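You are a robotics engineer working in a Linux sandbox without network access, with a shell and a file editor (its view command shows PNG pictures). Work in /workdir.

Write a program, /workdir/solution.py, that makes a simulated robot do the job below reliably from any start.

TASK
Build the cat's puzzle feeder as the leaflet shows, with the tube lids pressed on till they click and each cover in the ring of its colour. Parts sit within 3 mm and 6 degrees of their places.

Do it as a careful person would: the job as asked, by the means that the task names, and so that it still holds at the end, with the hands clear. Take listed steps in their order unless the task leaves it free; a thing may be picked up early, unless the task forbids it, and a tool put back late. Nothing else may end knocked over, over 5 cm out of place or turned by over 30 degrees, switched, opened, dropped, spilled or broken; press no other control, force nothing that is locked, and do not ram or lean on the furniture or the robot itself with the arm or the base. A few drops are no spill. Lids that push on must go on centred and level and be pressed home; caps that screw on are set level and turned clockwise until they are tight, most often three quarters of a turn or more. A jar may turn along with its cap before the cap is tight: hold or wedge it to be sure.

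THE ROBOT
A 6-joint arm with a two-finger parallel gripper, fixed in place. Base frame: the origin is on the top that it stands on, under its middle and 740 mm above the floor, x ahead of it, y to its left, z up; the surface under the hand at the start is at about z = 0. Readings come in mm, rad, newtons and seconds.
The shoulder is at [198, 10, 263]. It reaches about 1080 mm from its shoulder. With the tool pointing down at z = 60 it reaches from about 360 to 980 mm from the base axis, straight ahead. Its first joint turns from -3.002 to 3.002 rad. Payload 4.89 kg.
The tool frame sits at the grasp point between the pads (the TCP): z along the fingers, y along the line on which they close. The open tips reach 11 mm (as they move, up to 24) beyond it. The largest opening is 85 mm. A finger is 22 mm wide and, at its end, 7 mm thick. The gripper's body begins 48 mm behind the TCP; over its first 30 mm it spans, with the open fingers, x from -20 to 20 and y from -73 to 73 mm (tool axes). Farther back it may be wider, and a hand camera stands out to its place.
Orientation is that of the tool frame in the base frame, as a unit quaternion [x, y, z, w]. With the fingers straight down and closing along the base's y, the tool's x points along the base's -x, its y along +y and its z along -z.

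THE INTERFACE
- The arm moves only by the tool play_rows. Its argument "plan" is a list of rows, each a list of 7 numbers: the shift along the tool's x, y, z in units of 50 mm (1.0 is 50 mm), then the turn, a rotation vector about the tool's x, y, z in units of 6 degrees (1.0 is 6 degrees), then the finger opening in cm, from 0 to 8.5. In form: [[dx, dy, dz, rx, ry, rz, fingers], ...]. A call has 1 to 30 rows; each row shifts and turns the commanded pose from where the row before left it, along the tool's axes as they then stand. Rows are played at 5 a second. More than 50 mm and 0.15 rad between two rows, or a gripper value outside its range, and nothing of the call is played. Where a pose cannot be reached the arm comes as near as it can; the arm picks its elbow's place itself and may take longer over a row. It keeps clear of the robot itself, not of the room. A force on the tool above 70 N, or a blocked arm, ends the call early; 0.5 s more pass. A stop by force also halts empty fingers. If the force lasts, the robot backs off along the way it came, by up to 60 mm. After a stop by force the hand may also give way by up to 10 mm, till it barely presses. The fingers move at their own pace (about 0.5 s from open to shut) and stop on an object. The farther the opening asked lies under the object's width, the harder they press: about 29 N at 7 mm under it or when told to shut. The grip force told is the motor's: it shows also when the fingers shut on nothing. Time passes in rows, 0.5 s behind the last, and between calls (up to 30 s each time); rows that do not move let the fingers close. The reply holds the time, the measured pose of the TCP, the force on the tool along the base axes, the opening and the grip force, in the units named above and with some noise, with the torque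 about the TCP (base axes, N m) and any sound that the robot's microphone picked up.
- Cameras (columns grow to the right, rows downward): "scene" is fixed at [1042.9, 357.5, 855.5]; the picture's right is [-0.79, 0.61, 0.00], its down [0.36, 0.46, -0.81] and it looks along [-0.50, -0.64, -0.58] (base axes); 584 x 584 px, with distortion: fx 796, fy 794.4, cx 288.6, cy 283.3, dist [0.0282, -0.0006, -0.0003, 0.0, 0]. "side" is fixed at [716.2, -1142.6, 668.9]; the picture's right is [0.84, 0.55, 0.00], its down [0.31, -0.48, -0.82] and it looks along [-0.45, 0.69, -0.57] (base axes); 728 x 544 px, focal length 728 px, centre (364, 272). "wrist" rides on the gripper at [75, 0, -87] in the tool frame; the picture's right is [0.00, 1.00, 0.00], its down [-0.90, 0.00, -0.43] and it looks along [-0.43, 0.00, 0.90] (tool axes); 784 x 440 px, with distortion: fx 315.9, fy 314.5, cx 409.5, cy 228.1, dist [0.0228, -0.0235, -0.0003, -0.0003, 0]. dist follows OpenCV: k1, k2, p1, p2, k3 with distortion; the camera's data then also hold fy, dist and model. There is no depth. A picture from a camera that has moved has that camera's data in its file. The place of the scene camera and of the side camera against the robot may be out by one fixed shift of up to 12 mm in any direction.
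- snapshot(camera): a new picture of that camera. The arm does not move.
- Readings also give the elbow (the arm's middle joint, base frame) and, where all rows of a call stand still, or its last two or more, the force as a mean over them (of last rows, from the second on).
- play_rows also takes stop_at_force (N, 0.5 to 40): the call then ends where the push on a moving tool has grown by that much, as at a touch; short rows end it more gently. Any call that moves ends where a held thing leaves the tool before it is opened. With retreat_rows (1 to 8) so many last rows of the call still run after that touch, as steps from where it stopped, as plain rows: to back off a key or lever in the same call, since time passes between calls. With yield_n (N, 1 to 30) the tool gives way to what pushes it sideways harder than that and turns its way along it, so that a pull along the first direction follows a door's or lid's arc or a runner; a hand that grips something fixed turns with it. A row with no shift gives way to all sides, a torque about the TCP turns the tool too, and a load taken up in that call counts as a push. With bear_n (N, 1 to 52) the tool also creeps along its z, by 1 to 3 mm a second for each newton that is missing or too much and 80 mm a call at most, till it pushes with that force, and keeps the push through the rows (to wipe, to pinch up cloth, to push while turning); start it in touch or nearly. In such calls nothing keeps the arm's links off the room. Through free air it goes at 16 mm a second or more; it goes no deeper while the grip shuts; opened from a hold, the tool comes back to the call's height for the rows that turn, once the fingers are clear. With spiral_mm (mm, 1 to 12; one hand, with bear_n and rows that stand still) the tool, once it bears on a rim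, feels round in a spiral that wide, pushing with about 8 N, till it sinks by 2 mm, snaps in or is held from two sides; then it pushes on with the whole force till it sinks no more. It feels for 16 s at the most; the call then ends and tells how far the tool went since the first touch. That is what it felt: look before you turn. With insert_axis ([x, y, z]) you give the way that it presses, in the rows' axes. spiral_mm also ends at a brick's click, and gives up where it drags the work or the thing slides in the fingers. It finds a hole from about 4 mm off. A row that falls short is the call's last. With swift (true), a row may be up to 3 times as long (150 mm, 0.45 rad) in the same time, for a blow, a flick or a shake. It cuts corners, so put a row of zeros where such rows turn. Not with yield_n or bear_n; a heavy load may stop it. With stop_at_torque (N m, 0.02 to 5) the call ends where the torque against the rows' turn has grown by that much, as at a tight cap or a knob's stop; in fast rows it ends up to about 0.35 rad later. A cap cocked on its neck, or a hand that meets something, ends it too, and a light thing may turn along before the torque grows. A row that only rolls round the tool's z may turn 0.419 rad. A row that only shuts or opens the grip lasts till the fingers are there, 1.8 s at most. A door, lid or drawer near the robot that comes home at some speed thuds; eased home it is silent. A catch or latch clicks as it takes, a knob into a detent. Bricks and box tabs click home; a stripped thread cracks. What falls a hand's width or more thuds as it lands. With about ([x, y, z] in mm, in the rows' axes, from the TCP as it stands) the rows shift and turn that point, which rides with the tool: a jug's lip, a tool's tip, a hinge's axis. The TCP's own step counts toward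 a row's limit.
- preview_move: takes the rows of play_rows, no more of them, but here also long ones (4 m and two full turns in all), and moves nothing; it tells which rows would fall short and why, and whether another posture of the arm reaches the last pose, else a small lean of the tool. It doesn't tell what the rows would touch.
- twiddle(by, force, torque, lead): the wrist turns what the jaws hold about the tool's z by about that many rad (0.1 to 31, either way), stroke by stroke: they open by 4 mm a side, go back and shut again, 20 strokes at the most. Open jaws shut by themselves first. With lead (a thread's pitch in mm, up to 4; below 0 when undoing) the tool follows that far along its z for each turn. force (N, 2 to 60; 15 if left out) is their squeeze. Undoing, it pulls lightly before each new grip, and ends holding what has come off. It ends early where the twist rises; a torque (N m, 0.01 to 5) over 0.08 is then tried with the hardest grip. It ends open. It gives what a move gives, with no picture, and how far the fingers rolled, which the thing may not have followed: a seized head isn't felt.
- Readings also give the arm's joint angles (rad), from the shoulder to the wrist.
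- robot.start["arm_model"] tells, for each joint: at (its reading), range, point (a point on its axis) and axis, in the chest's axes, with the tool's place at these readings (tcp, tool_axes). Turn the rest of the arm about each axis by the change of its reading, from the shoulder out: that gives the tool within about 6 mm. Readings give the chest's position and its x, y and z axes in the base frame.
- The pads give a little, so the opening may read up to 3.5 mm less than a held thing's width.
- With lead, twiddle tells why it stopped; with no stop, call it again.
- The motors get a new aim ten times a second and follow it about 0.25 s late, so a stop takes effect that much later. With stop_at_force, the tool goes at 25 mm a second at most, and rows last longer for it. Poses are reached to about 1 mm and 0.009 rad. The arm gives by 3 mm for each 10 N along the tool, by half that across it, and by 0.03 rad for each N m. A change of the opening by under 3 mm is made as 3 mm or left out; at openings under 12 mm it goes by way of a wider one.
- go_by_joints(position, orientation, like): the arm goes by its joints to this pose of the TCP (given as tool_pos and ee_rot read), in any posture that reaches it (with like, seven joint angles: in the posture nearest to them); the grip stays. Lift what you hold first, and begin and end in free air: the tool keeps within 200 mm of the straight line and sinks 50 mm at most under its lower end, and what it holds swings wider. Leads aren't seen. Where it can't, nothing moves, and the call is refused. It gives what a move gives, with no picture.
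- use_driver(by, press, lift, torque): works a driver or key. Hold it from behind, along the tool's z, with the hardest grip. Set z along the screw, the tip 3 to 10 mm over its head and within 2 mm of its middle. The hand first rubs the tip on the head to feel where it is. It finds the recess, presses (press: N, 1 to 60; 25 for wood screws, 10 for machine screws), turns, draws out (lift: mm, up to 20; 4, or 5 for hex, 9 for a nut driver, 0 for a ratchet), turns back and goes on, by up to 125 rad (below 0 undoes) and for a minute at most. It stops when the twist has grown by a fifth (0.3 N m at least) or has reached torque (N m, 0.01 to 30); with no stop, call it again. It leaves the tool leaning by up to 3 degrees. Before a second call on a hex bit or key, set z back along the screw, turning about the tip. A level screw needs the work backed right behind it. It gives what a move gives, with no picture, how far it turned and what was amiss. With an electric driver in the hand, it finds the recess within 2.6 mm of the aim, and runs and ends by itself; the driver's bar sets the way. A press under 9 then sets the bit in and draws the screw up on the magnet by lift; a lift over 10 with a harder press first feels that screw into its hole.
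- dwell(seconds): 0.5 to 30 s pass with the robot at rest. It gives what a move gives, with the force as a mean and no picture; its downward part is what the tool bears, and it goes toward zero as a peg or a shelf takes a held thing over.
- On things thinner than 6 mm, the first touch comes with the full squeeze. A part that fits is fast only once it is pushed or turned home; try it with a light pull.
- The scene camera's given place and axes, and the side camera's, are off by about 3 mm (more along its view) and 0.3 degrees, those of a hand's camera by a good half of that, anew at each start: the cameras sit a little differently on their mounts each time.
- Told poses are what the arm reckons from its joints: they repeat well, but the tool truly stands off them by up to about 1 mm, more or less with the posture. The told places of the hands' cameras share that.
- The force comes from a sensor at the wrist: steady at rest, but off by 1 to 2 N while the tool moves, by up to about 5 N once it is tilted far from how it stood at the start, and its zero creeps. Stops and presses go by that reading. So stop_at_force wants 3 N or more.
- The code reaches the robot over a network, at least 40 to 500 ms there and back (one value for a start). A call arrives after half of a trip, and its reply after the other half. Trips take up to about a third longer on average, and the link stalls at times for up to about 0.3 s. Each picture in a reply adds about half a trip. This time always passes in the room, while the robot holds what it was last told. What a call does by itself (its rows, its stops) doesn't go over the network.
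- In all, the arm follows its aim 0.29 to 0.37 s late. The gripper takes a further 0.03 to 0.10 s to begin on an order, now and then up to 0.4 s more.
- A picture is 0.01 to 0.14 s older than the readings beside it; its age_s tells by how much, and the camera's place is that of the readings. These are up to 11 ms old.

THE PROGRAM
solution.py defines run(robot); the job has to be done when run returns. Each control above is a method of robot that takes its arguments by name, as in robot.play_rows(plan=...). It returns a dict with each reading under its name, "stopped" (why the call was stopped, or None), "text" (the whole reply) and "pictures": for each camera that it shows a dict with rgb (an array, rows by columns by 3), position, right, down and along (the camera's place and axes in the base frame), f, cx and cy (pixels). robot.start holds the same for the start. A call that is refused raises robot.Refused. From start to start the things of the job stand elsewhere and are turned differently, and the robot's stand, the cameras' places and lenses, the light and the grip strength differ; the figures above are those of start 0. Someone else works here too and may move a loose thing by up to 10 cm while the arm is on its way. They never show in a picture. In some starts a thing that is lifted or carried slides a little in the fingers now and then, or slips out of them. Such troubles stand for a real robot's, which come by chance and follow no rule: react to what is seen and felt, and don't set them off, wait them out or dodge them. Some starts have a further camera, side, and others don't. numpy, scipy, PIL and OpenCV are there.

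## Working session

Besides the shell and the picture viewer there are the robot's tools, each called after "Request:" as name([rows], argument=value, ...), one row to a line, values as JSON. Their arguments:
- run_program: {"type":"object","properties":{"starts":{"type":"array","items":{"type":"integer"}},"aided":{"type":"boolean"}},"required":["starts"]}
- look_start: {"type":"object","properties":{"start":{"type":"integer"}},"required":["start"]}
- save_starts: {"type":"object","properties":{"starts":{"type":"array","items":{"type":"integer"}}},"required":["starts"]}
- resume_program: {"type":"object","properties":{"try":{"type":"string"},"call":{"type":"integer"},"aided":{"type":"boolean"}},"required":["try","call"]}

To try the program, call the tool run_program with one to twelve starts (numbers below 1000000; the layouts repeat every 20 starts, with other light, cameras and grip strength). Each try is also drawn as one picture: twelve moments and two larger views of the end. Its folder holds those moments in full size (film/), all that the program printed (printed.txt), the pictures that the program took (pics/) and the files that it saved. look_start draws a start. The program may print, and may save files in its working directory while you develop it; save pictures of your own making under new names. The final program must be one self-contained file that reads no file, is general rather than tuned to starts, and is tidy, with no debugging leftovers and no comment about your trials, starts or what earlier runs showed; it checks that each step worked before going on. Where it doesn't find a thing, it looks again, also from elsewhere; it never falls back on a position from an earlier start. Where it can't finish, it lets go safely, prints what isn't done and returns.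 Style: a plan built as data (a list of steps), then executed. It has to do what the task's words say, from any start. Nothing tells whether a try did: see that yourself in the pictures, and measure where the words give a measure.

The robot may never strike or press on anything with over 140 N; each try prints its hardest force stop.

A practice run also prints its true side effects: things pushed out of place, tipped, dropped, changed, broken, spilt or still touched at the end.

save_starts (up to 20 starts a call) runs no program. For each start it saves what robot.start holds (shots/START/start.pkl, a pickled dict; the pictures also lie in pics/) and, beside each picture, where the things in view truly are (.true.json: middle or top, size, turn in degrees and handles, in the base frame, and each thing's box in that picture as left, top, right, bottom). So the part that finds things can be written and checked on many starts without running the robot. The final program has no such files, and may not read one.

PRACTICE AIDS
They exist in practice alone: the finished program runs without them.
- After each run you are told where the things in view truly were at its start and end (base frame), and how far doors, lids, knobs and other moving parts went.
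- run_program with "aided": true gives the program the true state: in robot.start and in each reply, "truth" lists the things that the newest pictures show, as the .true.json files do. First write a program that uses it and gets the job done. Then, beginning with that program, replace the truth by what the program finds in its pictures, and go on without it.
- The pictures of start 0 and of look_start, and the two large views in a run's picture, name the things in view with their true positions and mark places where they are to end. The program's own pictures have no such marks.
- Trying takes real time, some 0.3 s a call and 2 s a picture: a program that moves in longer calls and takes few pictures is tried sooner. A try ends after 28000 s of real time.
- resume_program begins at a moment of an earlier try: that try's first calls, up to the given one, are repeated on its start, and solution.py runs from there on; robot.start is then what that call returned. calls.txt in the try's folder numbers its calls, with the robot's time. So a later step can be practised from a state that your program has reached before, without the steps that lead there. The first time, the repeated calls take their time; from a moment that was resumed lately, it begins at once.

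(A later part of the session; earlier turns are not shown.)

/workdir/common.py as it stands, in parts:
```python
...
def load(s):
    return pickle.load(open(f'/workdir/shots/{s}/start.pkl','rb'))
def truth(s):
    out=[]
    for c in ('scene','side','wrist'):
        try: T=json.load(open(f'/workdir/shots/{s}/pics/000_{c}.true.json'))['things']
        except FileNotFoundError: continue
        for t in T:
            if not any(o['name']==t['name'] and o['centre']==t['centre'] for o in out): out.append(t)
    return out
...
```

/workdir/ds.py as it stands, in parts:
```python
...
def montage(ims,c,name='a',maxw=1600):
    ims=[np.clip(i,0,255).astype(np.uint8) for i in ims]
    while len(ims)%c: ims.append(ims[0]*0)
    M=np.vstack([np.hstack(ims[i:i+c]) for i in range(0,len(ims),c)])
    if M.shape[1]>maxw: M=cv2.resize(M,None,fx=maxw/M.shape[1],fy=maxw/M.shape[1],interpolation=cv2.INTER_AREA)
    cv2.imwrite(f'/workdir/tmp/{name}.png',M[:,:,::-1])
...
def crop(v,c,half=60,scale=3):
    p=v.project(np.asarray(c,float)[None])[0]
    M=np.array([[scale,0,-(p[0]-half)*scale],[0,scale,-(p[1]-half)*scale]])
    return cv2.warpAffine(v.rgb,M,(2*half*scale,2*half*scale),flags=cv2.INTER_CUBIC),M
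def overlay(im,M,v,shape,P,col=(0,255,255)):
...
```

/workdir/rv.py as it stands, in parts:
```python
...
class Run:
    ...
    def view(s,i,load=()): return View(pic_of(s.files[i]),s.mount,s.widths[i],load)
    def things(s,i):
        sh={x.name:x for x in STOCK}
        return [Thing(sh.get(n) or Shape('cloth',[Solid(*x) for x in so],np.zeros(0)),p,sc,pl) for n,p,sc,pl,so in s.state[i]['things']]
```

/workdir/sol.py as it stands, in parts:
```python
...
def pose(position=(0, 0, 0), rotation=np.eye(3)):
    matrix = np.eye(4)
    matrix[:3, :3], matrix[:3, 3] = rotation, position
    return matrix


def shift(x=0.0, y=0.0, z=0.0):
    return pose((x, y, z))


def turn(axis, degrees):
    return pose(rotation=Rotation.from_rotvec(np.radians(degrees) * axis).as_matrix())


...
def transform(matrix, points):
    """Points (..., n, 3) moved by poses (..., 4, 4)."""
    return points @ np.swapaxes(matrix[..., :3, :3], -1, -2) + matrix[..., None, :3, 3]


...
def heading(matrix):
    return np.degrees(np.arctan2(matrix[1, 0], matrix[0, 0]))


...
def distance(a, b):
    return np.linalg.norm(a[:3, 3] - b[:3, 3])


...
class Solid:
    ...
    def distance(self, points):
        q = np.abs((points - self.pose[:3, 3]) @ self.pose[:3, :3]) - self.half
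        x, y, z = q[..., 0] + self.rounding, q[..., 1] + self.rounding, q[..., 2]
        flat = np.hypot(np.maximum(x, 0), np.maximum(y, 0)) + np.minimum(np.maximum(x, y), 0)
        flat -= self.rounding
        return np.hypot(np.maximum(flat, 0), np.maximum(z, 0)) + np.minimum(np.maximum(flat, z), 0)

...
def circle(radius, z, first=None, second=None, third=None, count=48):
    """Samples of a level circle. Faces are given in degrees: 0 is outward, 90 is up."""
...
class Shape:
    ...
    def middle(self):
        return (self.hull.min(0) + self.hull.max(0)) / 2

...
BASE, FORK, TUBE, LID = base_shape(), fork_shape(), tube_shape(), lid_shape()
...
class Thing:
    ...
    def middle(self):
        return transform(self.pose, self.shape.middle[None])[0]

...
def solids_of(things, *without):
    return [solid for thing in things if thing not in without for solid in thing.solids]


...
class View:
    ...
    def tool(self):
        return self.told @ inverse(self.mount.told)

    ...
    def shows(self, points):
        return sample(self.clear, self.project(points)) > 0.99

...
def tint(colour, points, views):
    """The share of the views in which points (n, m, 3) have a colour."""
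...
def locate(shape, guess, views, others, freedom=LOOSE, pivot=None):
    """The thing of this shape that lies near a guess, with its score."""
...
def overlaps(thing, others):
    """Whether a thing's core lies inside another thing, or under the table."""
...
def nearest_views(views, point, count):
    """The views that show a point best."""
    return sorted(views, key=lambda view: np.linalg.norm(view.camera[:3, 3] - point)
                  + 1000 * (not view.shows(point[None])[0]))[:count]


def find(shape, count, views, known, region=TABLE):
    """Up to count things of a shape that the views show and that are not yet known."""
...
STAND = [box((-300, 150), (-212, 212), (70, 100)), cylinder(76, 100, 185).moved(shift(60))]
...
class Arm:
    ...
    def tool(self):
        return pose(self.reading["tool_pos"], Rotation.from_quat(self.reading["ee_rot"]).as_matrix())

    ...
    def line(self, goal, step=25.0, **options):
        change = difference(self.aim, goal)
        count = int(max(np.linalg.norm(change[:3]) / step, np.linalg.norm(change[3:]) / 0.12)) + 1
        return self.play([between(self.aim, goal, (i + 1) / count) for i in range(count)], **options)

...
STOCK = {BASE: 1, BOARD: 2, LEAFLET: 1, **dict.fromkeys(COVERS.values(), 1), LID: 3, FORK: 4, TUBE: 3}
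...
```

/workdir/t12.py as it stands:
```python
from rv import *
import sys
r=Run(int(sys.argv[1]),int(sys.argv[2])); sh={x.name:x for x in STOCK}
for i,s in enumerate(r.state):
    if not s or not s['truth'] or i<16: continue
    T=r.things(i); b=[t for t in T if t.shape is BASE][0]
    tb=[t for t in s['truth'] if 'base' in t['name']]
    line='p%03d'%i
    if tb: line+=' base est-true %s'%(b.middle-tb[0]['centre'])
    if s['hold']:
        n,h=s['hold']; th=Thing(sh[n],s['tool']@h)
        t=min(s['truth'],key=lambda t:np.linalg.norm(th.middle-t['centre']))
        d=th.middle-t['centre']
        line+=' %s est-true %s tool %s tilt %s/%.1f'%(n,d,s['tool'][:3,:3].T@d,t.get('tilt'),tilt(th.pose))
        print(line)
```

```bash
cd /workdir; grep "DRIFT\|CRASH\|Trouble" runs/017_start4/log.txt | cut -c1-150; python3 - <<'E'
import pickle,numpy as np,cv2
R=pickle.load(open('runs/017_start4/hops.pkl','rb'))
im=np.full((900,900,3),255,np.uint8)
for k in range(-3,4):
    cv2.line(im,(450+k*140,0),(450+k*140,900),(220,220,220)); cv2.line(im,(0,450+k*140),(900,450+k*140),(220,220,220))
for e,t,o1,o2,f in R:
    col=(0,160,0) if not t else (255,0,0) if o2 is not None and o2[2]<14 else (0,140,255) if o2 is not None else (0,0,255)
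    p=(int(450+e[0]*140),int(450-e[1]*140)); cv2.circle(im,p,4,col,-1)
    cv2.putText(im,'%.1f'%o1[2]+('>%.0f'%o2[2] if o2 is not None else ''),(p[0]+5,p[1]),0,0.42,col,1)
cv2.imwrite('tmp/a.png',im)
d=np.array([o1[:2]-e for e,t,o1,o2,f in R]); print(d.mean(0),d.std(0))
for e,t,o1,o2,f in R:
    if o2 is not None: print(np.round(e,1),np.round(o1,1),np.round(o2,1),f)
E
```

```text
 234.0    1 p003 DRIFT [-0.01  0.32  0.  ] [ 0.13 -0.01  0.03]
 293.6    2 p004 DRIFT [-0.04  0.58  0.  ] [ 0.2  -0.01  0.01]
 337.4    2 p005 DRIFT [0.02 1.   0.  ] [ 0.32 -0.03  0.12]
 396.2    2 p006 DRIFT [0.   1.09 0.01] [ 0.36 -0.03  0.01]
 445.2    3 p007 DRIFT [-0.05  1.22  0.  ] [ 0.29 -0.02 -0.04]
 508.1    3 p008 DRIFT [-0.12  1.35  0.01] [ 0.39 -0.01 -0.09]
 580.1    3 p009 DRIFT [-0.19  1.95  0.01] [ 0.45  0.01 -0.2 ]
 653.4    3 p010 DRIFT [-0.15  2.19  0.01] [ 0.52  0.02 -0.13]
 737.4    4 p011 DRIFT [-0.09  2.46  0.01] [0.58 0.   0.03]
 821.5    4 p012 DRIFT [0.07 2.81 0.02] [ 0.63 -0.03  0.48]
 906.2    4 p013 DRIFT [-0.15  6.29  2.53] [ 3.83  0.13 -0.41]
 991.7    5 p014 DRIFT [0.01 6.86 2.55] [ 3.98  0.1  -0.07]
1077.8    5 p015 DRIFT [-0.1   7.15  2.56] [ 4.08  0.09 -0.19]
[-0.14477078 -0.00967426] [0.46880732 0.4691505 ]
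[1.4 1.8] [ 1.1  0.2 15.7] [ 1.8  1.  11.1] [ 0.3   0.4   0.1  -0.1  -0.01  0.02]
[0.8 0.6] [ 1.   0.2 15.3] [ 1.1  0.5 10.9] [ 0.3   0.5   0.3  -0.05 -0.01  0.02]
[ 0.5 -0.5] [ 0.6 -0.4 15.5] [ 0.8  0.1 11. ] [ 0.5  -0.1  -0.2   0.02  0.1   0.03]
[ 0.8 -0.5] [ 0.8 -0.5 15.4] [ 0.8 -0.8 10.8] [-0.7   0.1  -0.4   0.   -0.02  0.03]
[-0.4 -1.3] [ 0.2 -1.  15.9] [-0.4 -1.  11.2] [0.2  2.9  1.2  0.31 0.   0.05]
[-1.8  0.4] [-0.2 -0.3 15.7] [-0.3 -0.4 11.7] [ 0.2   1.9   1.2   0.19 -0.04  0.06]
[-0.6 -1.7] [ 0.1 -0.9 15.3] [-0.  -1.2 15.8] [-1.7   2.6   9.    0.22  0.06  0.05]
[0.1 1.3] [ 0.2  0.2 16. ] [ 0.3  0.1 11.4] [0.8  0.7  1.   0.06 0.01 0.04]
[-0.3  1.9] [-0.3  2.  16.3] [ 0.2  1.8 11.3] [ 1.1   0.7   1.    0.04 -0.1   0.05]
[ 0.5 -2.1] [ 0.1 -1.6 17.2] [-0.2 -1.8 17.1] [-0.3   1.6  10.    0.19  0.04  0.04]
[ 1.  -2.1] [ 0.5 -2.4 17. ] [ 0.3 -2.5 16.9] [-0.5   1.7  10.1   0.18  0.03  0.04]
[ 1.9 -1.9] [ 1.6 -1.  15. ] [ 1.9 -2.  10.4] [ 0.2  -1.    0.9  -0.02  0.16  0.04]
[2.1 0.3] [ 1.7  0.3 17.1] [ 1.2  0.3 17.1] [ 0.4   2.   10.2   0.04  0.12  0.02]
[-1.1 -1.1] [-0.4 -0.1 17. ] [-0.7 -0.1 16.9] [-0.1   2.   10.    0.13  0.08  0.04]
[-1.7 -0.9] [-2.2 -0.6 17.2] [-2.5 -0.8 17.2] [-4.00e-01  1.80e+00  1.03e+01  7.00e-02 -1.00e-02  4.00e-02]
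[0.4 0.2] [-0.2  0.2 16.8] [-0.5  0.  16.7] [ 6.00e-01  1.90e+00  1.07e+01  7.00e-02  1.60e-01 -1.00e-02]
[1.4 0.3] [ 0.9  0.5 16.9] [ 0.7  0.4 16.8] [ 0.6   1.9  10.2   0.09  0.15  0.  ]
[-0.9 -0.4] [-0.5 -0.9 16.1] [-0.3 -1.2 12. ] [ 2.2   2.    2.2   0.24 -0.15  0.06]
[1.4 0.6] [ 1.6  0.4 16.8] [ 1.4  0.4 16.8] [0.6  1.7  9.8  0.13 0.18 0.01]
[-0.4  1.8] [-1.1  1.7 17.1] [-0.8  1.8 16.6] [ 1.    1.4  10.2   0.19  0.21  0.05]
[-2.   1.4] [-2.6  1.7 17.1] [-2.7  1.7 17.1] [-1.4   1.6  10.    0.02  0.07  0.03]
[-0.4  1.5] [-0.3  1.7 16.5] [-0.5  1.6 16.5] [0.8  1.8  9.9  0.1  0.19 0.01]
[-2.2 -0.6] [-2.5 -0.1 17.2] [-2.6 -0.3 17.2] [-1.    1.1  10.8   0.19  0.04  0.03]
[-1.9  0.7] [-2.  -0.1 17.2] [-2.3 -0.3 17.2] [-0.7   1.8  10.6   0.14 -0.04  0.03]
[-1.   0.9] [-0.9  0.2 16.4] [-1.1  0.3 16.4] [ 0.3   1.9  10.1   0.13  0.15  0.03]
[ 2.  -1.6] [ 2.3 -1.3 16.9] [ 2.3 -1.6 16.8] [-0.5   0.9  10.    0.18  0.01  0.04]
[-0.5 -0.3] [-0.4 -0.5 16.4] [-0.6 -0.6 16.4] [ 0.3   1.8  10.6   0.1   0.14  0.05]
[-0.   2.1] [-0.4  1.8 16.2] [-0.7  1.8 16.2] [1.00e-01 2.00e+00 1.05e+01 6.00e-02 9.00e-02 1.00e-02]
[ 1.2 -0.8] [ 1.4 -0.6 16.3] [ 1.1 -0.7 16.2] [ 6.00e-01  1.90e+00  1.09e+01  7.00e-02  1.50e-01 -1.00e-02]
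[-1.   1.6] [-0.8  2.1 16.1] [-1.   2.1 16.1] [ 0.3   1.6  10.2   0.15  0.13  0.04]
[1.7 0. ] [ 1.6 -0.2 16.2] [ 1.4 -0.  16.2] [ 0.4   1.5  10.8   0.15  0.14  0.  ]
[-0.7  2.2] [-0.8  2.2 16. ] [-1.   2.3 15.9] [ 0.    1.9  10.4   0.13  0.08  0.03]
[-0.8 -1.4] [-0.9 -1.1 16.1] [-1.1 -1.  16.1] [ 0.6   2.2  10.5   0.13  0.18  0.06]
[1.7 1.4] [ 1.2  1.7 16.1] [ 1.   1.6 16.1] [ 0.4   1.7  10.8   0.11  0.15  0.02]
[0.7 2. ] [ 1.   2.5 16. ] [ 0.7  2.5 15.9] [ 0.5   1.6  10.4   0.15  0.14  0.02]
[1.9 1.1] [ 1.6  1.3 15.9] [ 1.8  1.4 15.9] [ 1.    0.2  10.9  -0.03  0.03  0.02]
[ 1.6 -1.1] [ 1.2 -1.  15.7] [ 0.9 -1.  15.6] [ 0.9   1.1  10.2   0.13  0.19  0.03]
[-1.6  0.7] [-1.5  1.2 16.9] [-1.8  1.3 16.9] [-0.1   1.8  10.5   0.1   0.08  0.07]
[ 0.9 -1.5] [ 0.8 -1.4 15.7] [ 0.6 -1.5 15.7] [7.00e-01 1.30e+00 1.06e+01 1.40e-01 1.70e-01 1.00e-02]
[-0.5  1.8] [-0.8  1.4 15.7] [-0.9  1.5 15.7] [ 0.4   1.7  10.3   0.16  0.16  0.06]
[0.3 0.3] [-0.1 -0.2 15.6] [-0.4 -0.2 15.5] [ 1.    0.8  10.3   0.08  0.12  0.02]
[-1.3  0.1] [-2.   0.5 16.8] [-2.1  0.3 16.8] [-0.8   1.8  10.5   0.16 -0.02  0.05]
[ 0.1 -1.8] [ 0.6 -1.9 15.5] [ 0.3 -1.9 15.5] [4.00e-01 1.40e+00 1.02e+01 1.80e-01 1.40e-01 1.00e-02]
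[2.1 0.3] [ 1.1  0.4 15.5] [ 1.1  0.3 15.4] [ 0.8   0.5  10.1   0.04  0.03  0.06]
[-2.2  1.2] [-2.2  1.1 16.6] [-2.6  1.2 16.7] [-0.3   1.6  10.5   0.1   0.02  0.07]
[2.1 0.4] [ 2.1  0.4 16.7] [ 2.   0.6 16.6] [-0.7   0.9  10.8   0.19 -0.04  0.07]
[-0.8 -1.4] [-1.2 -1.  15.3] [-1.3 -0.9 15.3] [ 0.2   2.4  10.3   0.1   0.17  0.07]
[ 0.8 -1.3] [ 0.7 -1.9 15.2] [ 0.8 -2.  15.2] [ 1.3   0.9  10.3  -0.03  0.12  0.04]
[0.3 0.4] [-0.2 -0.2 15.3] [-0.4 -0.2 15.3] [ 1.6   0.4  10.    0.08  0.14  0.04]
[ 2.  -1.9] [ 1.1 -2.1 15.2] [ 1.1 -2.1 15.2] [ 1.4   0.2  10.3   0.08  0.12  0.04]
[-0.   1.1] [ 0.3  0.5 15.3] [-0.2  0.4 15.2] [ 0.5   1.5  10.3   0.1   0.17  0.04]
[-1.4 -0.5] [-1.9 -1.  16.6] [-2.  -1.1 16.6] [-1.4   1.5  10.5   0.08 -0.04  0.06]
[-1.9  1. ] [-1.2  1.4 15.4] [-1.4  1.4 15.3] [ 0.1   2.   10.4   0.2   0.1   0.07]
[-1.8 -0.5] [-1.1 -0.9 15.3] [-1.  -0.8 15.2] [ 0.5   2.6  10.2   0.14  0.17  0.07]
[ 1.6 -0.1] [ 0.9 -0.3 15. ] [ 1.  -0.2 15. ] [ 0.6   1.1  10.1   0.11  0.1   0.03]
[1.8 1.2] [ 1.4  1.7 15.3] [ 1.3  1.7 15.3] [ 1.    0.6  10.9   0.1   0.08  0.03]
[ 1.8 -1.6] [ 1.4 -1.6 15. ] [ 1.4 -1.6 14.9] [ 1.4  -0.2  10.7   0.    0.1   0.04]
[-1.9 -1.9] [-2.3 -2.  16.3] [-2.8 -2.1 16.3] [-0.1   1.8  10.1   0.07  0.05  0.06]
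[1.6 0.6] [ 0.8  0.9 14.9] [ 0.8  1.  14.9] [ 1.5   1.1  10.4  -0.04  0.11  0.03]
[-0.  -1.5] [-0.5 -1.7 14.9] [-0.7 -1.7 14.8] [ 0.1   2.3  10.2   0.04  0.13  0.07]
[ 0.8 -0.8] [ 0.6 -0.8 14.7] [ 0.3 -1.  14.7] [ 0.7   1.6  10.3   0.14  0.16  0.02]
[ 0.9 -0.2] [ 0.9  0.1 14.9] [ 0.7  0.1 14.9] [ 1.4   0.1  10.4   0.12  0.1   0.03]
[0.  1.3] [-0.   1.3 14.8] [-0.5  1.1 14.7] [ 0.8   1.8  10.3   0.08  0.19  0.03]
[-1.8  0.3] [-1.   0.  14.9] [-1.1  0.3 14.9] [ 0.4   1.8  10.4   0.14  0.16  0.06]
[-1.3  1.4] [-1.2  1.6 14.8] [-1.6  1.7 14.8] [ 0.    2.5  10.7   0.16  0.1   0.07]
[-0.   2.2] [ 0.2  1.7 14.6] [ 0.1  1.7 14.6] [ 0.8   1.5  10.4   0.16  0.18  0.03]
[-1.4  2. ] [-1.4  2.3 14.8] [-1.5  2.3 14.8] [ 0.6   2.3  10.6   0.12  0.18  0.06]
[ 1.3 -0.1] [ 0.4 -0.1 14.6] [ 0.1 -0.2 14.5] [ 0.5   1.8  10.6   0.07  0.16  0.03]
[1.4 0.5] [ 0.8  0.7 14.5] [ 0.7  0.7 14.5] [ 2.00e+00 -4.00e-01  1.04e+01  1.00e-02  5.00e-02  5.00e-02]
[0.7 1.8] [-0.1  2.1 14.5] [-0.6  2.2 14.5] [ 0.7   1.8  10.2   0.05  0.18  0.03]
[-1.9  1.5] [-1.1  1.5 14.5] [-1.4  1.4 14.5] [ 0.7   1.6  10.    0.23  0.19  0.07]
[-0.5 -0.8] [-0.6 -1.2 14.4] [-0.8 -1.1 14.3] [ 0.7   1.7  10.4   0.14  0.19  0.02]
[2.2 1.2] [ 1.6  1.5 16. ] [ 1.6  1.6 16. ] [-0.7   0.7  10.5   0.13  0.21  0.07]
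[-0.1 -0.3] [ 0.3  0.2 14.6] [ 0.1  0.2 14.5] [ 0.3   2.2  10.7   0.08  0.12  0.03]
[ 1.7 -1.8] [ 0.2 -2.  14.2] [ 0.2 -1.7 14.2] [ 2.3  -0.3  10.5   0.    0.11  0.03]
[0.9 1.3] [ 0.4  1.4 14.5] [-0.   1.5 14.3] [ 0.4   1.7  10.8   0.07  0.13  0.03]
```

View /workdir/tmp/a.png

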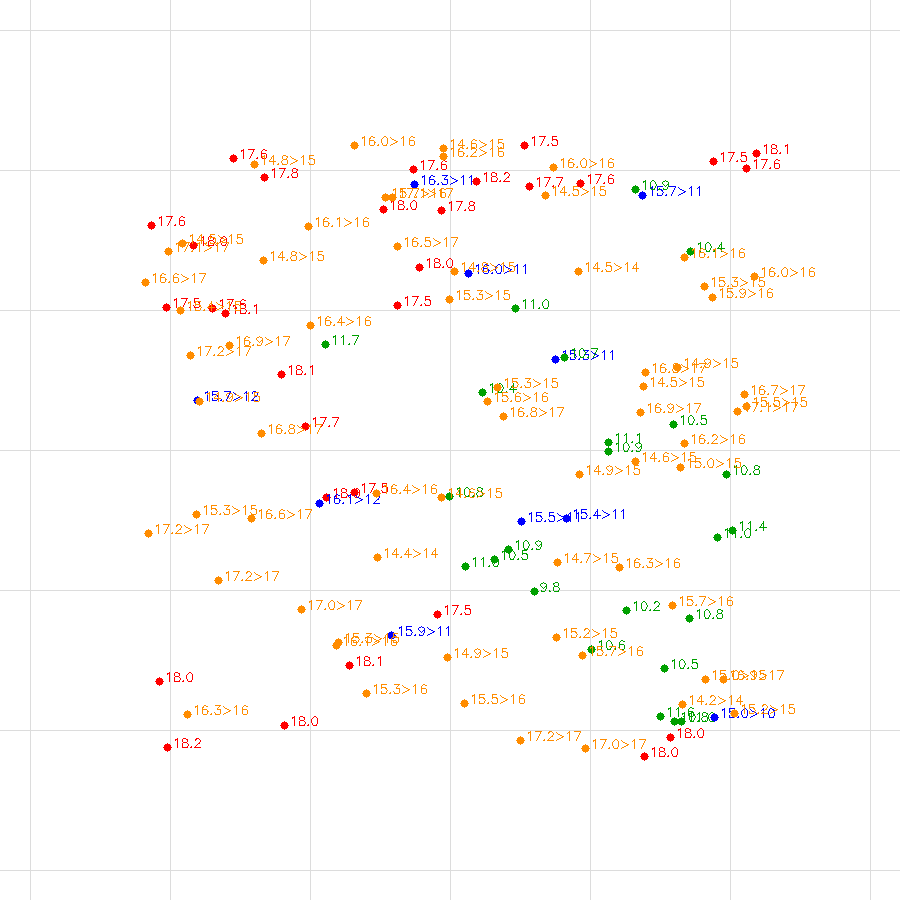

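```bash
cd /workdir; export OMP_NUM_THREADS=1 OPENBLAS_NUM_THREADS=1
python3 t12.py 14 3 | sed -n 4,8p; python3 t12.py 14 4 | grep cover | head -5; sed -n 55,75p runs/014_start3/log.txt | cut -c1-170; cat > t17.py <<'E'
from rv import *
import sys
ims=[]; sh={x.name:x for x in STOCK}
for a in sys.argv[1:]:
    n,st,i=map(int,a.split(':')); r=Run(n,st)
    v=r.view(i); s=r.state[i]; s2=r.state[i+1]
    name,h=s['hold']; P=v.tool@h
    im,M=crop(v,transform(P,sh[name].middle[None])[0],half=130,scale=2)
    if s2['hold']: im=overlay(im,M,v,sh[name],v.tool@s2['hold'][1])
    ims.append(im)
montage(ims,3)
E
python3 t17.py 14:3:27 14:3:34 14:3:35 14:4:136 14:4:138 14:4:144
```

```text
p034 base est-true [-1.25  0.99 -0.01] fork est-true [-3.34  0.24 14.61] tool [ -3.32  -0.51 -14.61] tilt 0/0.0
p035 base est-true [-1.25  0.99 -0.01] fork est-true [ 0.33 -0.33 19.23] tool [ -0.     0.3  -19.23] tilt 1/0.2
p036 base est-true [-1.34  1.21 -0.02] fork est-true [ 1.6  -0.29 12.56] tool [  1.5    0.35 -12.57] tilt 0/2.4
p037 base est-true [-1.34  1.21 -0.02] fork est-true [ 0.16  1.88 13.02] tool [  1.93   0.37 -13.01] tilt 0/3.1
p038 base est-true [-1.34  1.21 -0.02] fork est-true [-1.37  0.07 13.69] tool [  1.36   0.27 -13.69] tilt 0/2.8
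p136 base est-true [ 0.06 -0.29 -0.16] green cover est-true [2.27 2.76 0.54] tool [ 3.05  0.56 -1.85] tilt 0/0.0
p137 base est-true [ 0.06 -0.29 -0.16] green cover est-true [-0.18  1.9   1.07] tool [ 1.27 -0.58 -1.68] tilt 0/0.1
p138 base est-true [ 0.18 -0.1  -0.17] green cover est-true [-0.3   1.13  1.02] tool [ 0.57 -0.53 -1.34] tilt 0/0.1
p139 base est-true [ 0.25 -0.08 -0.17] green cover est-true [-1.3   2.31  0.83] tool [ 1.52 -1.76 -1.53] tilt 1/0.0
p140 base est-true [ 0.36 -0.13 -0.17] green cover est-true [-1.01  1.36  1.45] tool [ 0.47 -1.27 -1.77] tilt 1/0.0
 252.0  103 p035 TROUBLE fork 2 does not go in
 276.3  103 p039 measure base(334.7 -497.8 -0.0 y94.5 t0.1 s0.77) base(334.9 -497.8 -0.0 y94.5 t0.1 s0.85) 4
 276.3  103 p039 measure red cover(388.2 -699.0 5.9 y0.5 t0.0 s0.74) red cover(388.8 -698.8 6.3 y0.5 t0.0 s0.81) 2
 276.3  104 p039 measure lid(473.2 -440.0 -0.2 y0.0 t0.0 s0.80) lid(473.3 -439.4 -0.5 y-0.0 t0.0 s0.83) 3
 276.3  108 p039 found tube
 276.3  108 p039 measure fork(302.2 -593.4 5.8 y94.5 t0.0 s0.71) fork(302.0 -593.5 5.9 y94.2 t0.0 s0.67) 3
 276.3  108 p039 in seat fork 1 [0.17 0.19 0.06] 0.01 -0.34
 328.7  110 p048 measure base(334.9 -497.8 -0.0 y94.5 t0.1 s0.85) base(334.8 -497.6 -0.0 y94.5 t0.1 s0.85) 5
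 328.7  110 p048 measure board(343.5 -213.6 -0.1 y89.9 t0.0 s0.84) board(343.3 -213.8 -0.1 y90.0 t0.0 s0.83) 6
 328.7  111 p048 measure board(344.6 -783.3 -0.3 y89.9 t0.0 s0.82) board(344.2 -783.3 -0.3 y90.0 t0.0 s0.79) 6
 328.7  111 p048 measure green cover(523.2 -753.7 -0.8 y0.3 t0.0 s0.75) green cover(523.2 -753.1 -0.4 y0.3 t0.0 s0.74) 6
 328.7  111 p048 measure red cover(388.8 -698.8 6.3 y0.5 t0.0 s0.81) red cover(388.5 -698.8 6.1 y0.5 t0.0 s0.83) 6
 328.7  112 p048 measure blue cover(132.2 -829.6 -0.1 y0.4 t0.0 s0.75) blue cover(131.9 -829.9 0.1 y0.4 t0.0 s0.73) 5
 328.7  112 p048 measure lid(482.0 23.1 0.3 y0.0 t0.0 s0.86) lid(481.6 23.1 0.6 y0.0 t0.0 s0.84) 3
 328.7  112 p048 measure lid(473.3 -439.4 -0.5 y-0.0 t0.0 s0.83) lid(473.3 -439.2 -0.3 y-0.0 t0.0 s0.85) 6
 328.7  113 p048 measure lid(554.4 -277.1 -0.4 y-0.0 t0.0 s0.85) lid(554.2 -277.1 -0.3 y-0.0 t0.0 s0.85) 6
 328.7  113 p048 measure fork(244.0 -824.6 -0.1 y1.3 t0.0 s0.72) fork(244.4 -824.2 -0.3 y1.0 t0.0 s0.76) 4
 328.7  113 p048 measure fork(304.5 -814.2 6.1 y90.0 t0.0 s0.76) fork(304.7 -813.8 5.7 y90.5 t0.0 s0.66) 6
 328.7  114 p048 measure tube(306.5 -213.8 6.7 y-90.0 t0.0 s0.51) tube(306.2 -213.7 6.9 y-89.6 t0.0 s0.52) 5
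 328.7  115 p048 measure tube(306.7 -301.4 6.9 y-89.6 t0.0 s0.47) tube(306.5 -301.8 7.7 y-89.8 t0.0 s0.47) 5
 328.7  137 p048 found tube
```

View /workdir/tmp/a.png

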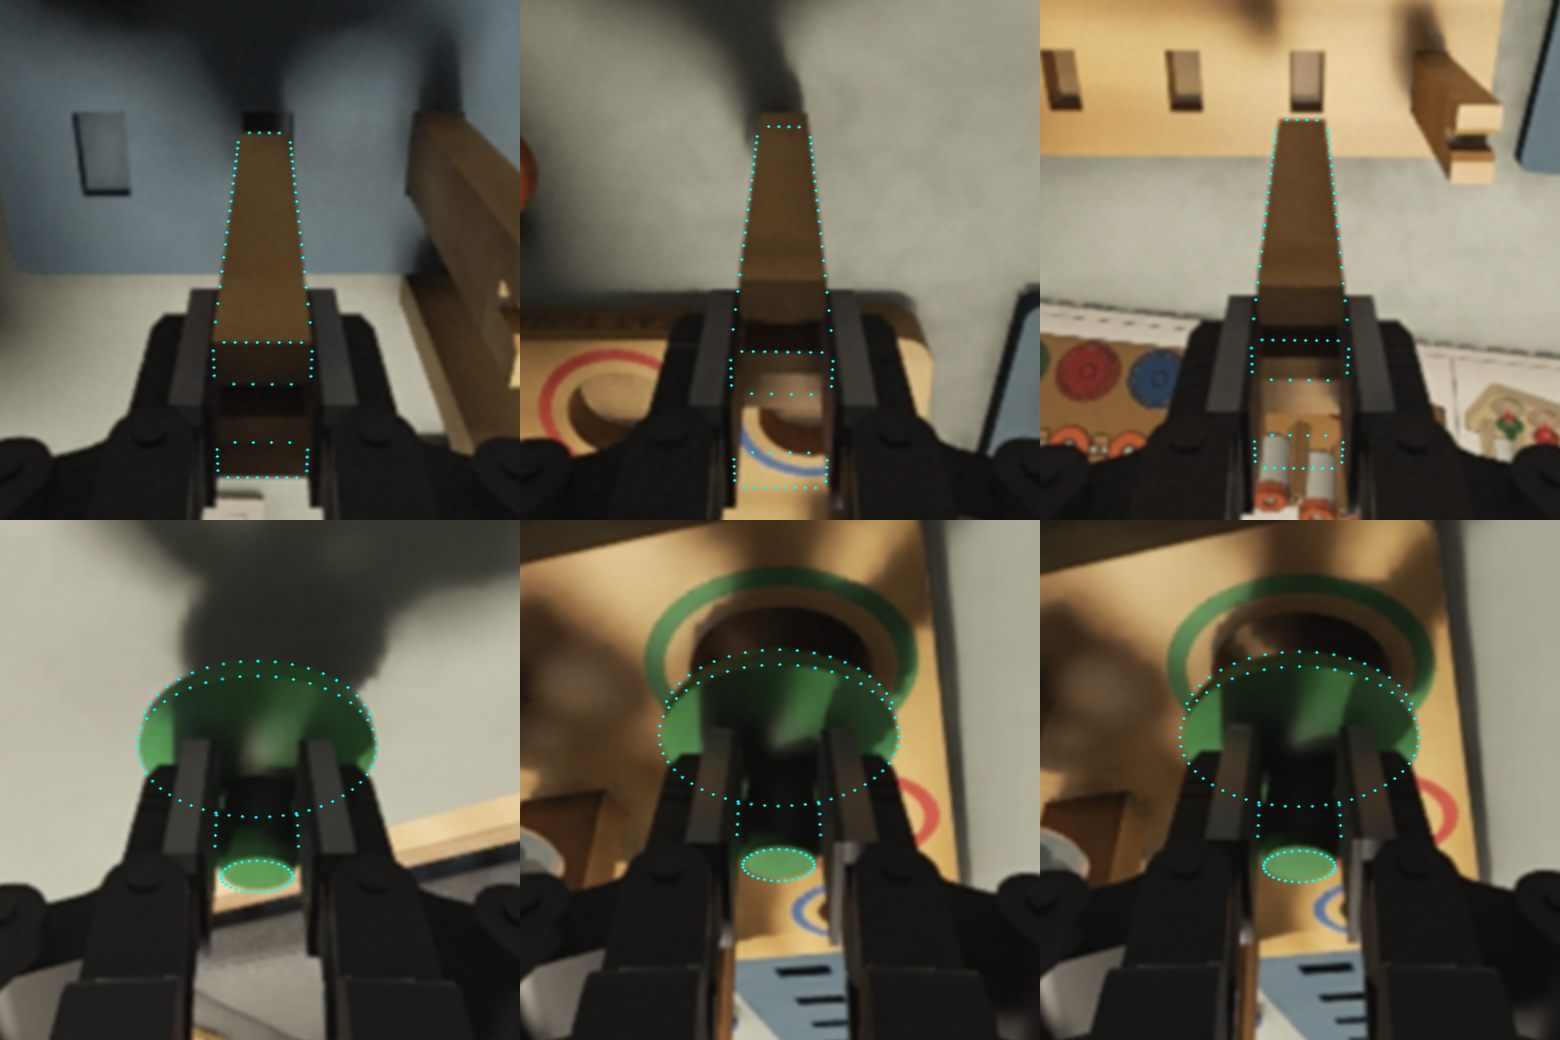

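```bash
cd /workdir; export OMP_NUM_THREADS=1 OPENBLAS_NUM_THREADS=1; sed -n 92,112p runs/014_start1/log.txt | cut -c1-150 | sed 's/apart.*//'; for s in 2 5; do grep "TROUBLE" runs/014_start$s/log.txt | cut -c1-150; done; cat > t18.py <<'E'
from rv import *
import sys
r=Run(int(sys.argv[1]),int(sys.argv[2])); c=np.array([float(x) for x in sys.argv[3].split(',')]); ims=[]
for i in map(int,sys.argv[4].split(',')):
    v=r.view(i); im,M=crop(v,c,half=int(sys.argv[5]) if len(sys.argv)>5 else 80,scale=2); im=np.clip(im,0,255).astype(np.uint8).copy()
    cv2.putText(im,'p%d %d'%(i,v.shows(c[None])[0]),(5,20),0,0.7,(255,0,0),2); ims.append(im)
montage(ims,5)
E
python3 t18.py 14 3 353,-36,40 1,2,3,4,5,10,11,12,13,14; python3 - <<'E'
from common import *
for t in truth(3):
    if 'tube' in t['name'] or 'shirt' in t['name']: print(t['name'],t['centre'],t.get('tilt'),t.get('size'))
E
```

```text
 343.8   61 p051 lower [-0.08 -0.18  0.5 ] False [0.5 0.6 0.5]
 353.4   61 p053 measure base(371.4 -552.5 -0.0 y85.5 t0.1 s0.80) base(371.4 -552.6 -0.0 y85.5 t0.1 s0.81) 2
 353.4   61 p053 measure fork(333.9 -518.4 6.0 y85.7 t0.1 s0.74) fork(334.1 -518.8 6.7 y85.7 t0.0 s0.66) 2
 353.4   61 p053 in seat fork 3 [-0.24 -0.25  0.72] 0.00 0.22
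 353.4   61 p053 STEP fork 4 1
 362.6   62 p055 measure fork(582.0 -829.2 -0.2 y171.4 t0.1 s0.71) fork(581.7 -828.8 0.6 y171.5 t0.0 s0.79) 2
 362.6   62 p055 confirms 0.85 1.00
 362.6   62 p055 grip fork(581.7 -828.8 0.6 y171.5 t0.0 s0.79) lean 22.50 rel 22.50 hold [ 38.27  -0.   104.33]
 370.1   62 p055 closed 16.00 [ 0.28 -0.85  1.71]
 372.0   62 p056 in hand 0.71 0.72  change [-1.37 -0.05  0.01] [ 0.01  0.08 -0.15] 
 378.9   62 p057 in hand 0.70 0.71  change [ 0.11 -0.02 -0.01] [-0.02  0.07 -0.15] 
 378.9   63 p057 measure base(371.4 -552.6 -0.0 y85.5 t0.1 s0.81) base(371.9 -552.1 -0.0 y85.3 t0.1 s0.33) 1
 380.8   63 p057 TROUBLE the base has moved
 399.6   63 p061 measure base(371.4 -552.6 -0.0 y85.5 t0.1 s0.81) base(371.2 -552.4 -0.0 y85.4 t0.1 s0.82) 4
 399.6   64 p061 measure fork(324.1 -642.0 5.9 y-94.2 t0.0 s0.66) fork(324.2 -641.9 6.3 y-94.5 t0.0 s0.66) 3
 399.6   64 p061 in seat fork 1 [ 0.13 -0.35  0.46] 0.01 0.02
 399.6   64 p061 measure fork(328.9 -579.9 5.9 y85.6 t0.0 s0.67) fork(329.2 -580.0 6.4 y84.9 t0.0 s0.65) 2
 399.6   64 p061 in seat fork 2 [ 0.2  -0.39  0.48] 0.00 -0.50
 399.6   64 p061 measure fork(334.0 -518.7 6.0 y85.6 t0.0 s0.66) fork(334.4 -518.6 6.2 y85.9 t0.0 s0.64) 2
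 399.6   64 p061 in seat fork 3 [-0.2  -0.64  0.25] 0.00 0.45
 399.6   64 p061 STEP fork 4 2
 628.9   83 p087 TROUBLE lid 1 is not in its seat
 691.6   97 p093 TROUBLE the fingers did not shut on the tube
 776.6  119 p106 TROUBLE no tube within reach
 830.0  130 p115 TROUBLE no tube within reach
 531.4   75 p086 TROUBLE lid 1 is not in its seat
 654.3  126 p101 TROUBLE the fingers did not shut on the tube
 707.9  149 p108 TROUBLE no clear way
 707.9  155 p109 TROUBLE no clear way
treat tube [307.0, -303.0, 45.0] 0 [59.0, 38.0, 78.0]
treat tube [307.0, -215.0, 45.0] 0 [59.0, 38.0, 78.0]
treat tube [353.0, -36.0, 39.0] 0 [59.0, 38.0, 78.0]
tube lid [474.0, -441.0, 7.0] 0 [44.0, 44.0, 13.0]
tube lid [555.0, -278.0, 7.0] 0 [44.0, 44.0, 13.0]
tube lid [483.0, 22.0, 7.0] 0 [44.0, 44.0, 13.0]
feeder tube board [345.0, -215.0, 6.0] 0 [260.0, 180.0, 12.0]
```

View /workdir/tmp/a.png

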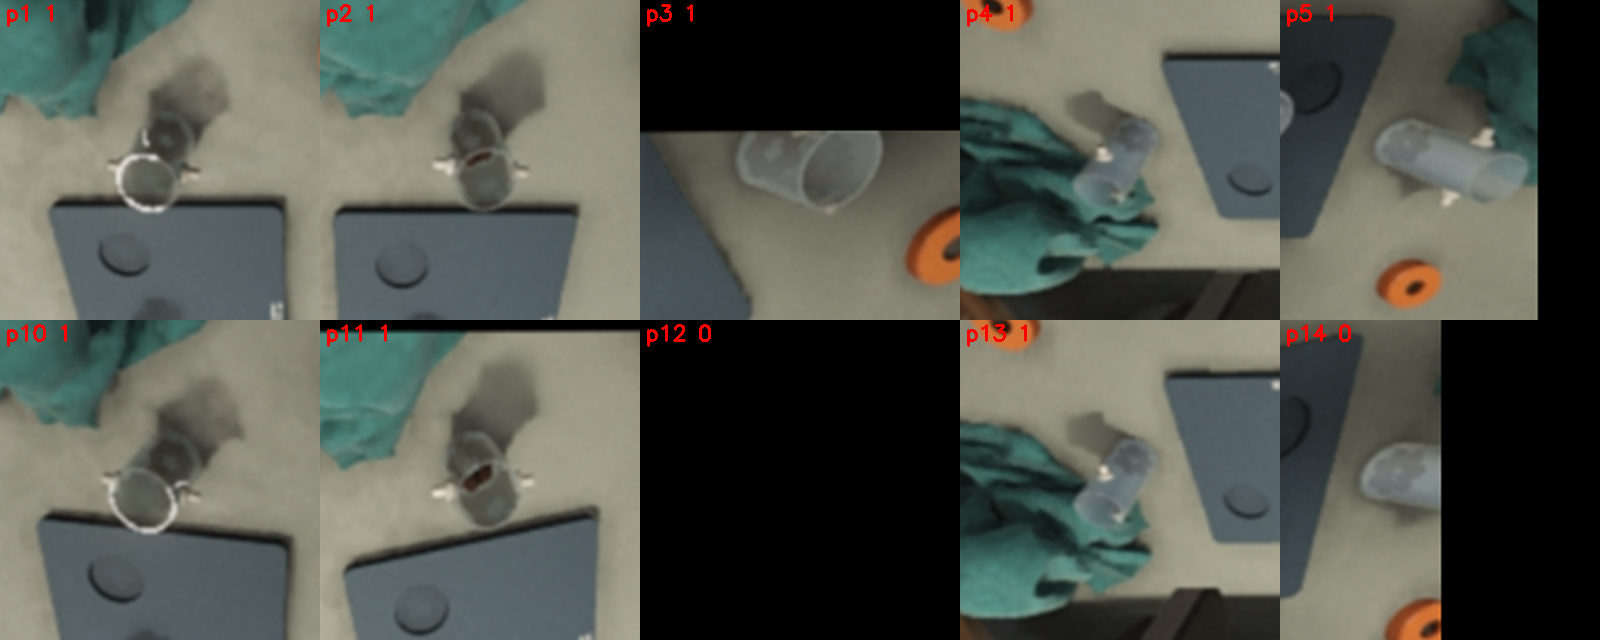

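```bash
cd /workdir; export OMP_NUM_THREADS=1 OPENBLAS_NUM_THREADS=1; cat > t19.py <<'E'
from rv import *
import time
r=Run(14,3); V=[r.view(i) for i in range(1,10)]; T=r.things(10)
known=[t for t in T]
P=shift(353,-36,0)@turn(Z,0)
t=locate(TUBE,P,nearest_views(V,P[:3,3]+40*Z,6),solids_of(known)+STAND); print(t.pose[:3,3],t.score,heading(t.pose),overlaps(t,known))
mid=t.middle[None]
print('around',tint('glass',mid[:,None]+9*np.array([X,Y,-X,-Y]),V),'spots',tint('glass',transform(t.pose[None],np.array(TUBE.spots)),V), 'edgy',tint('',mid[:,None]+9*np.array([X,Y,-X,-Y]),V),tint('',transform(t.pose[None],np.array(TUBE.spots)),V))
for c in known:
    if c.shape.name=='cloth': print([(s.pose[:3,3],s.half,s.distance(mid)) for s in c.solids])
t0=time.time(); F=find(replace(TUBE,colour=''),1,V,known); print([(f.pose[:3,3],f.score) for f in F],time.time()-t0)
E
python3 t19.py; cat t5.py
```

```text
[351.57 -35.29   1.67] 0.47990692110955363 -7.858517585707036 True
around [0.66] spots [0.8] edgy [1.] [1.]
[(array([260.28,  56.48,  17.5 ]), (np.float64(72.84505462646484), np.float64(111.11958312988281), np.float64(17.5)), array([15.6])), (array([293.23,  34.09,  35.  ]), (np.float64(66.25891876220703), np.float64(91.10601043701172), np.float64(35.0)), array([0.64])), (array([310. ,  55. ,  52.5]), (np.float64(45.0), np.float64(80.0), np.float64(52.5)), array([44.81])), (array([330.,  60.,  70.]), (np.float64(60.0), np.float64(40.0), np.float64(70.0)), array([54.81]))]
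[] 82.30371928215027
from ds import *
import time,sys
for s in map(int,sys.argv[1:]):
    D=dataset(s); D['log']=[l for l in D['log'] if l['tag']=='survey']; V,m=views_of(D); T=things_from(D['truth'])
    m.balance=balance(V); known=find_cloth(V); print(s,'cloth',[(x.pose[:2,3].round(),np.round(x.half)) for x in known[0].solids])
    for sh,n in [(BASE,1),(BOARD,2),(LEAFLET,1),(COVERS['red'],1),(COVERS['green'],1),(COVERS['blue'],1),(LID,3),(FORK,4),(TUBE,3)]:
        t0=time.time(); F=find(sh,n,V,known); X2=find(sh,1,V,known+F) if len(sys.argv)>2 and sh in (TUBE,) else []
        if sh is BASE: F[0].pose=fit(BASE,F[0].pose,V,(10,10,.2,.1,.1,5),[],reaches=(5,4,3,3,2,2,1.5,1.5),mount=m)
        known+=F; out=[]
        for f in F:
            t=min((t for t in T if t.shape is sh),key=lambda t:np.linalg.norm(t.middle-f.middle))
            tt=D['truth'][T.index(t)]
            dy=(heading(f.pose)-heading(t.pose)+sh.period/2)%sh.period-sh.period/2 if sh.period else 0
            out.append('%.2f(%.0fmm y%.0f t%.0f)'%(f.score,np.linalg.norm(t.middle-f.middle),dy,tilt(f.pose)-tt['tilt']))
        print(s,sh.name,'%.1fs'%(time.time()-t0),*out,['next %.2f %s'%(x.score,x.middle) for x in X2],'MISSING' if len(F)<n else '',flush=True)
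```

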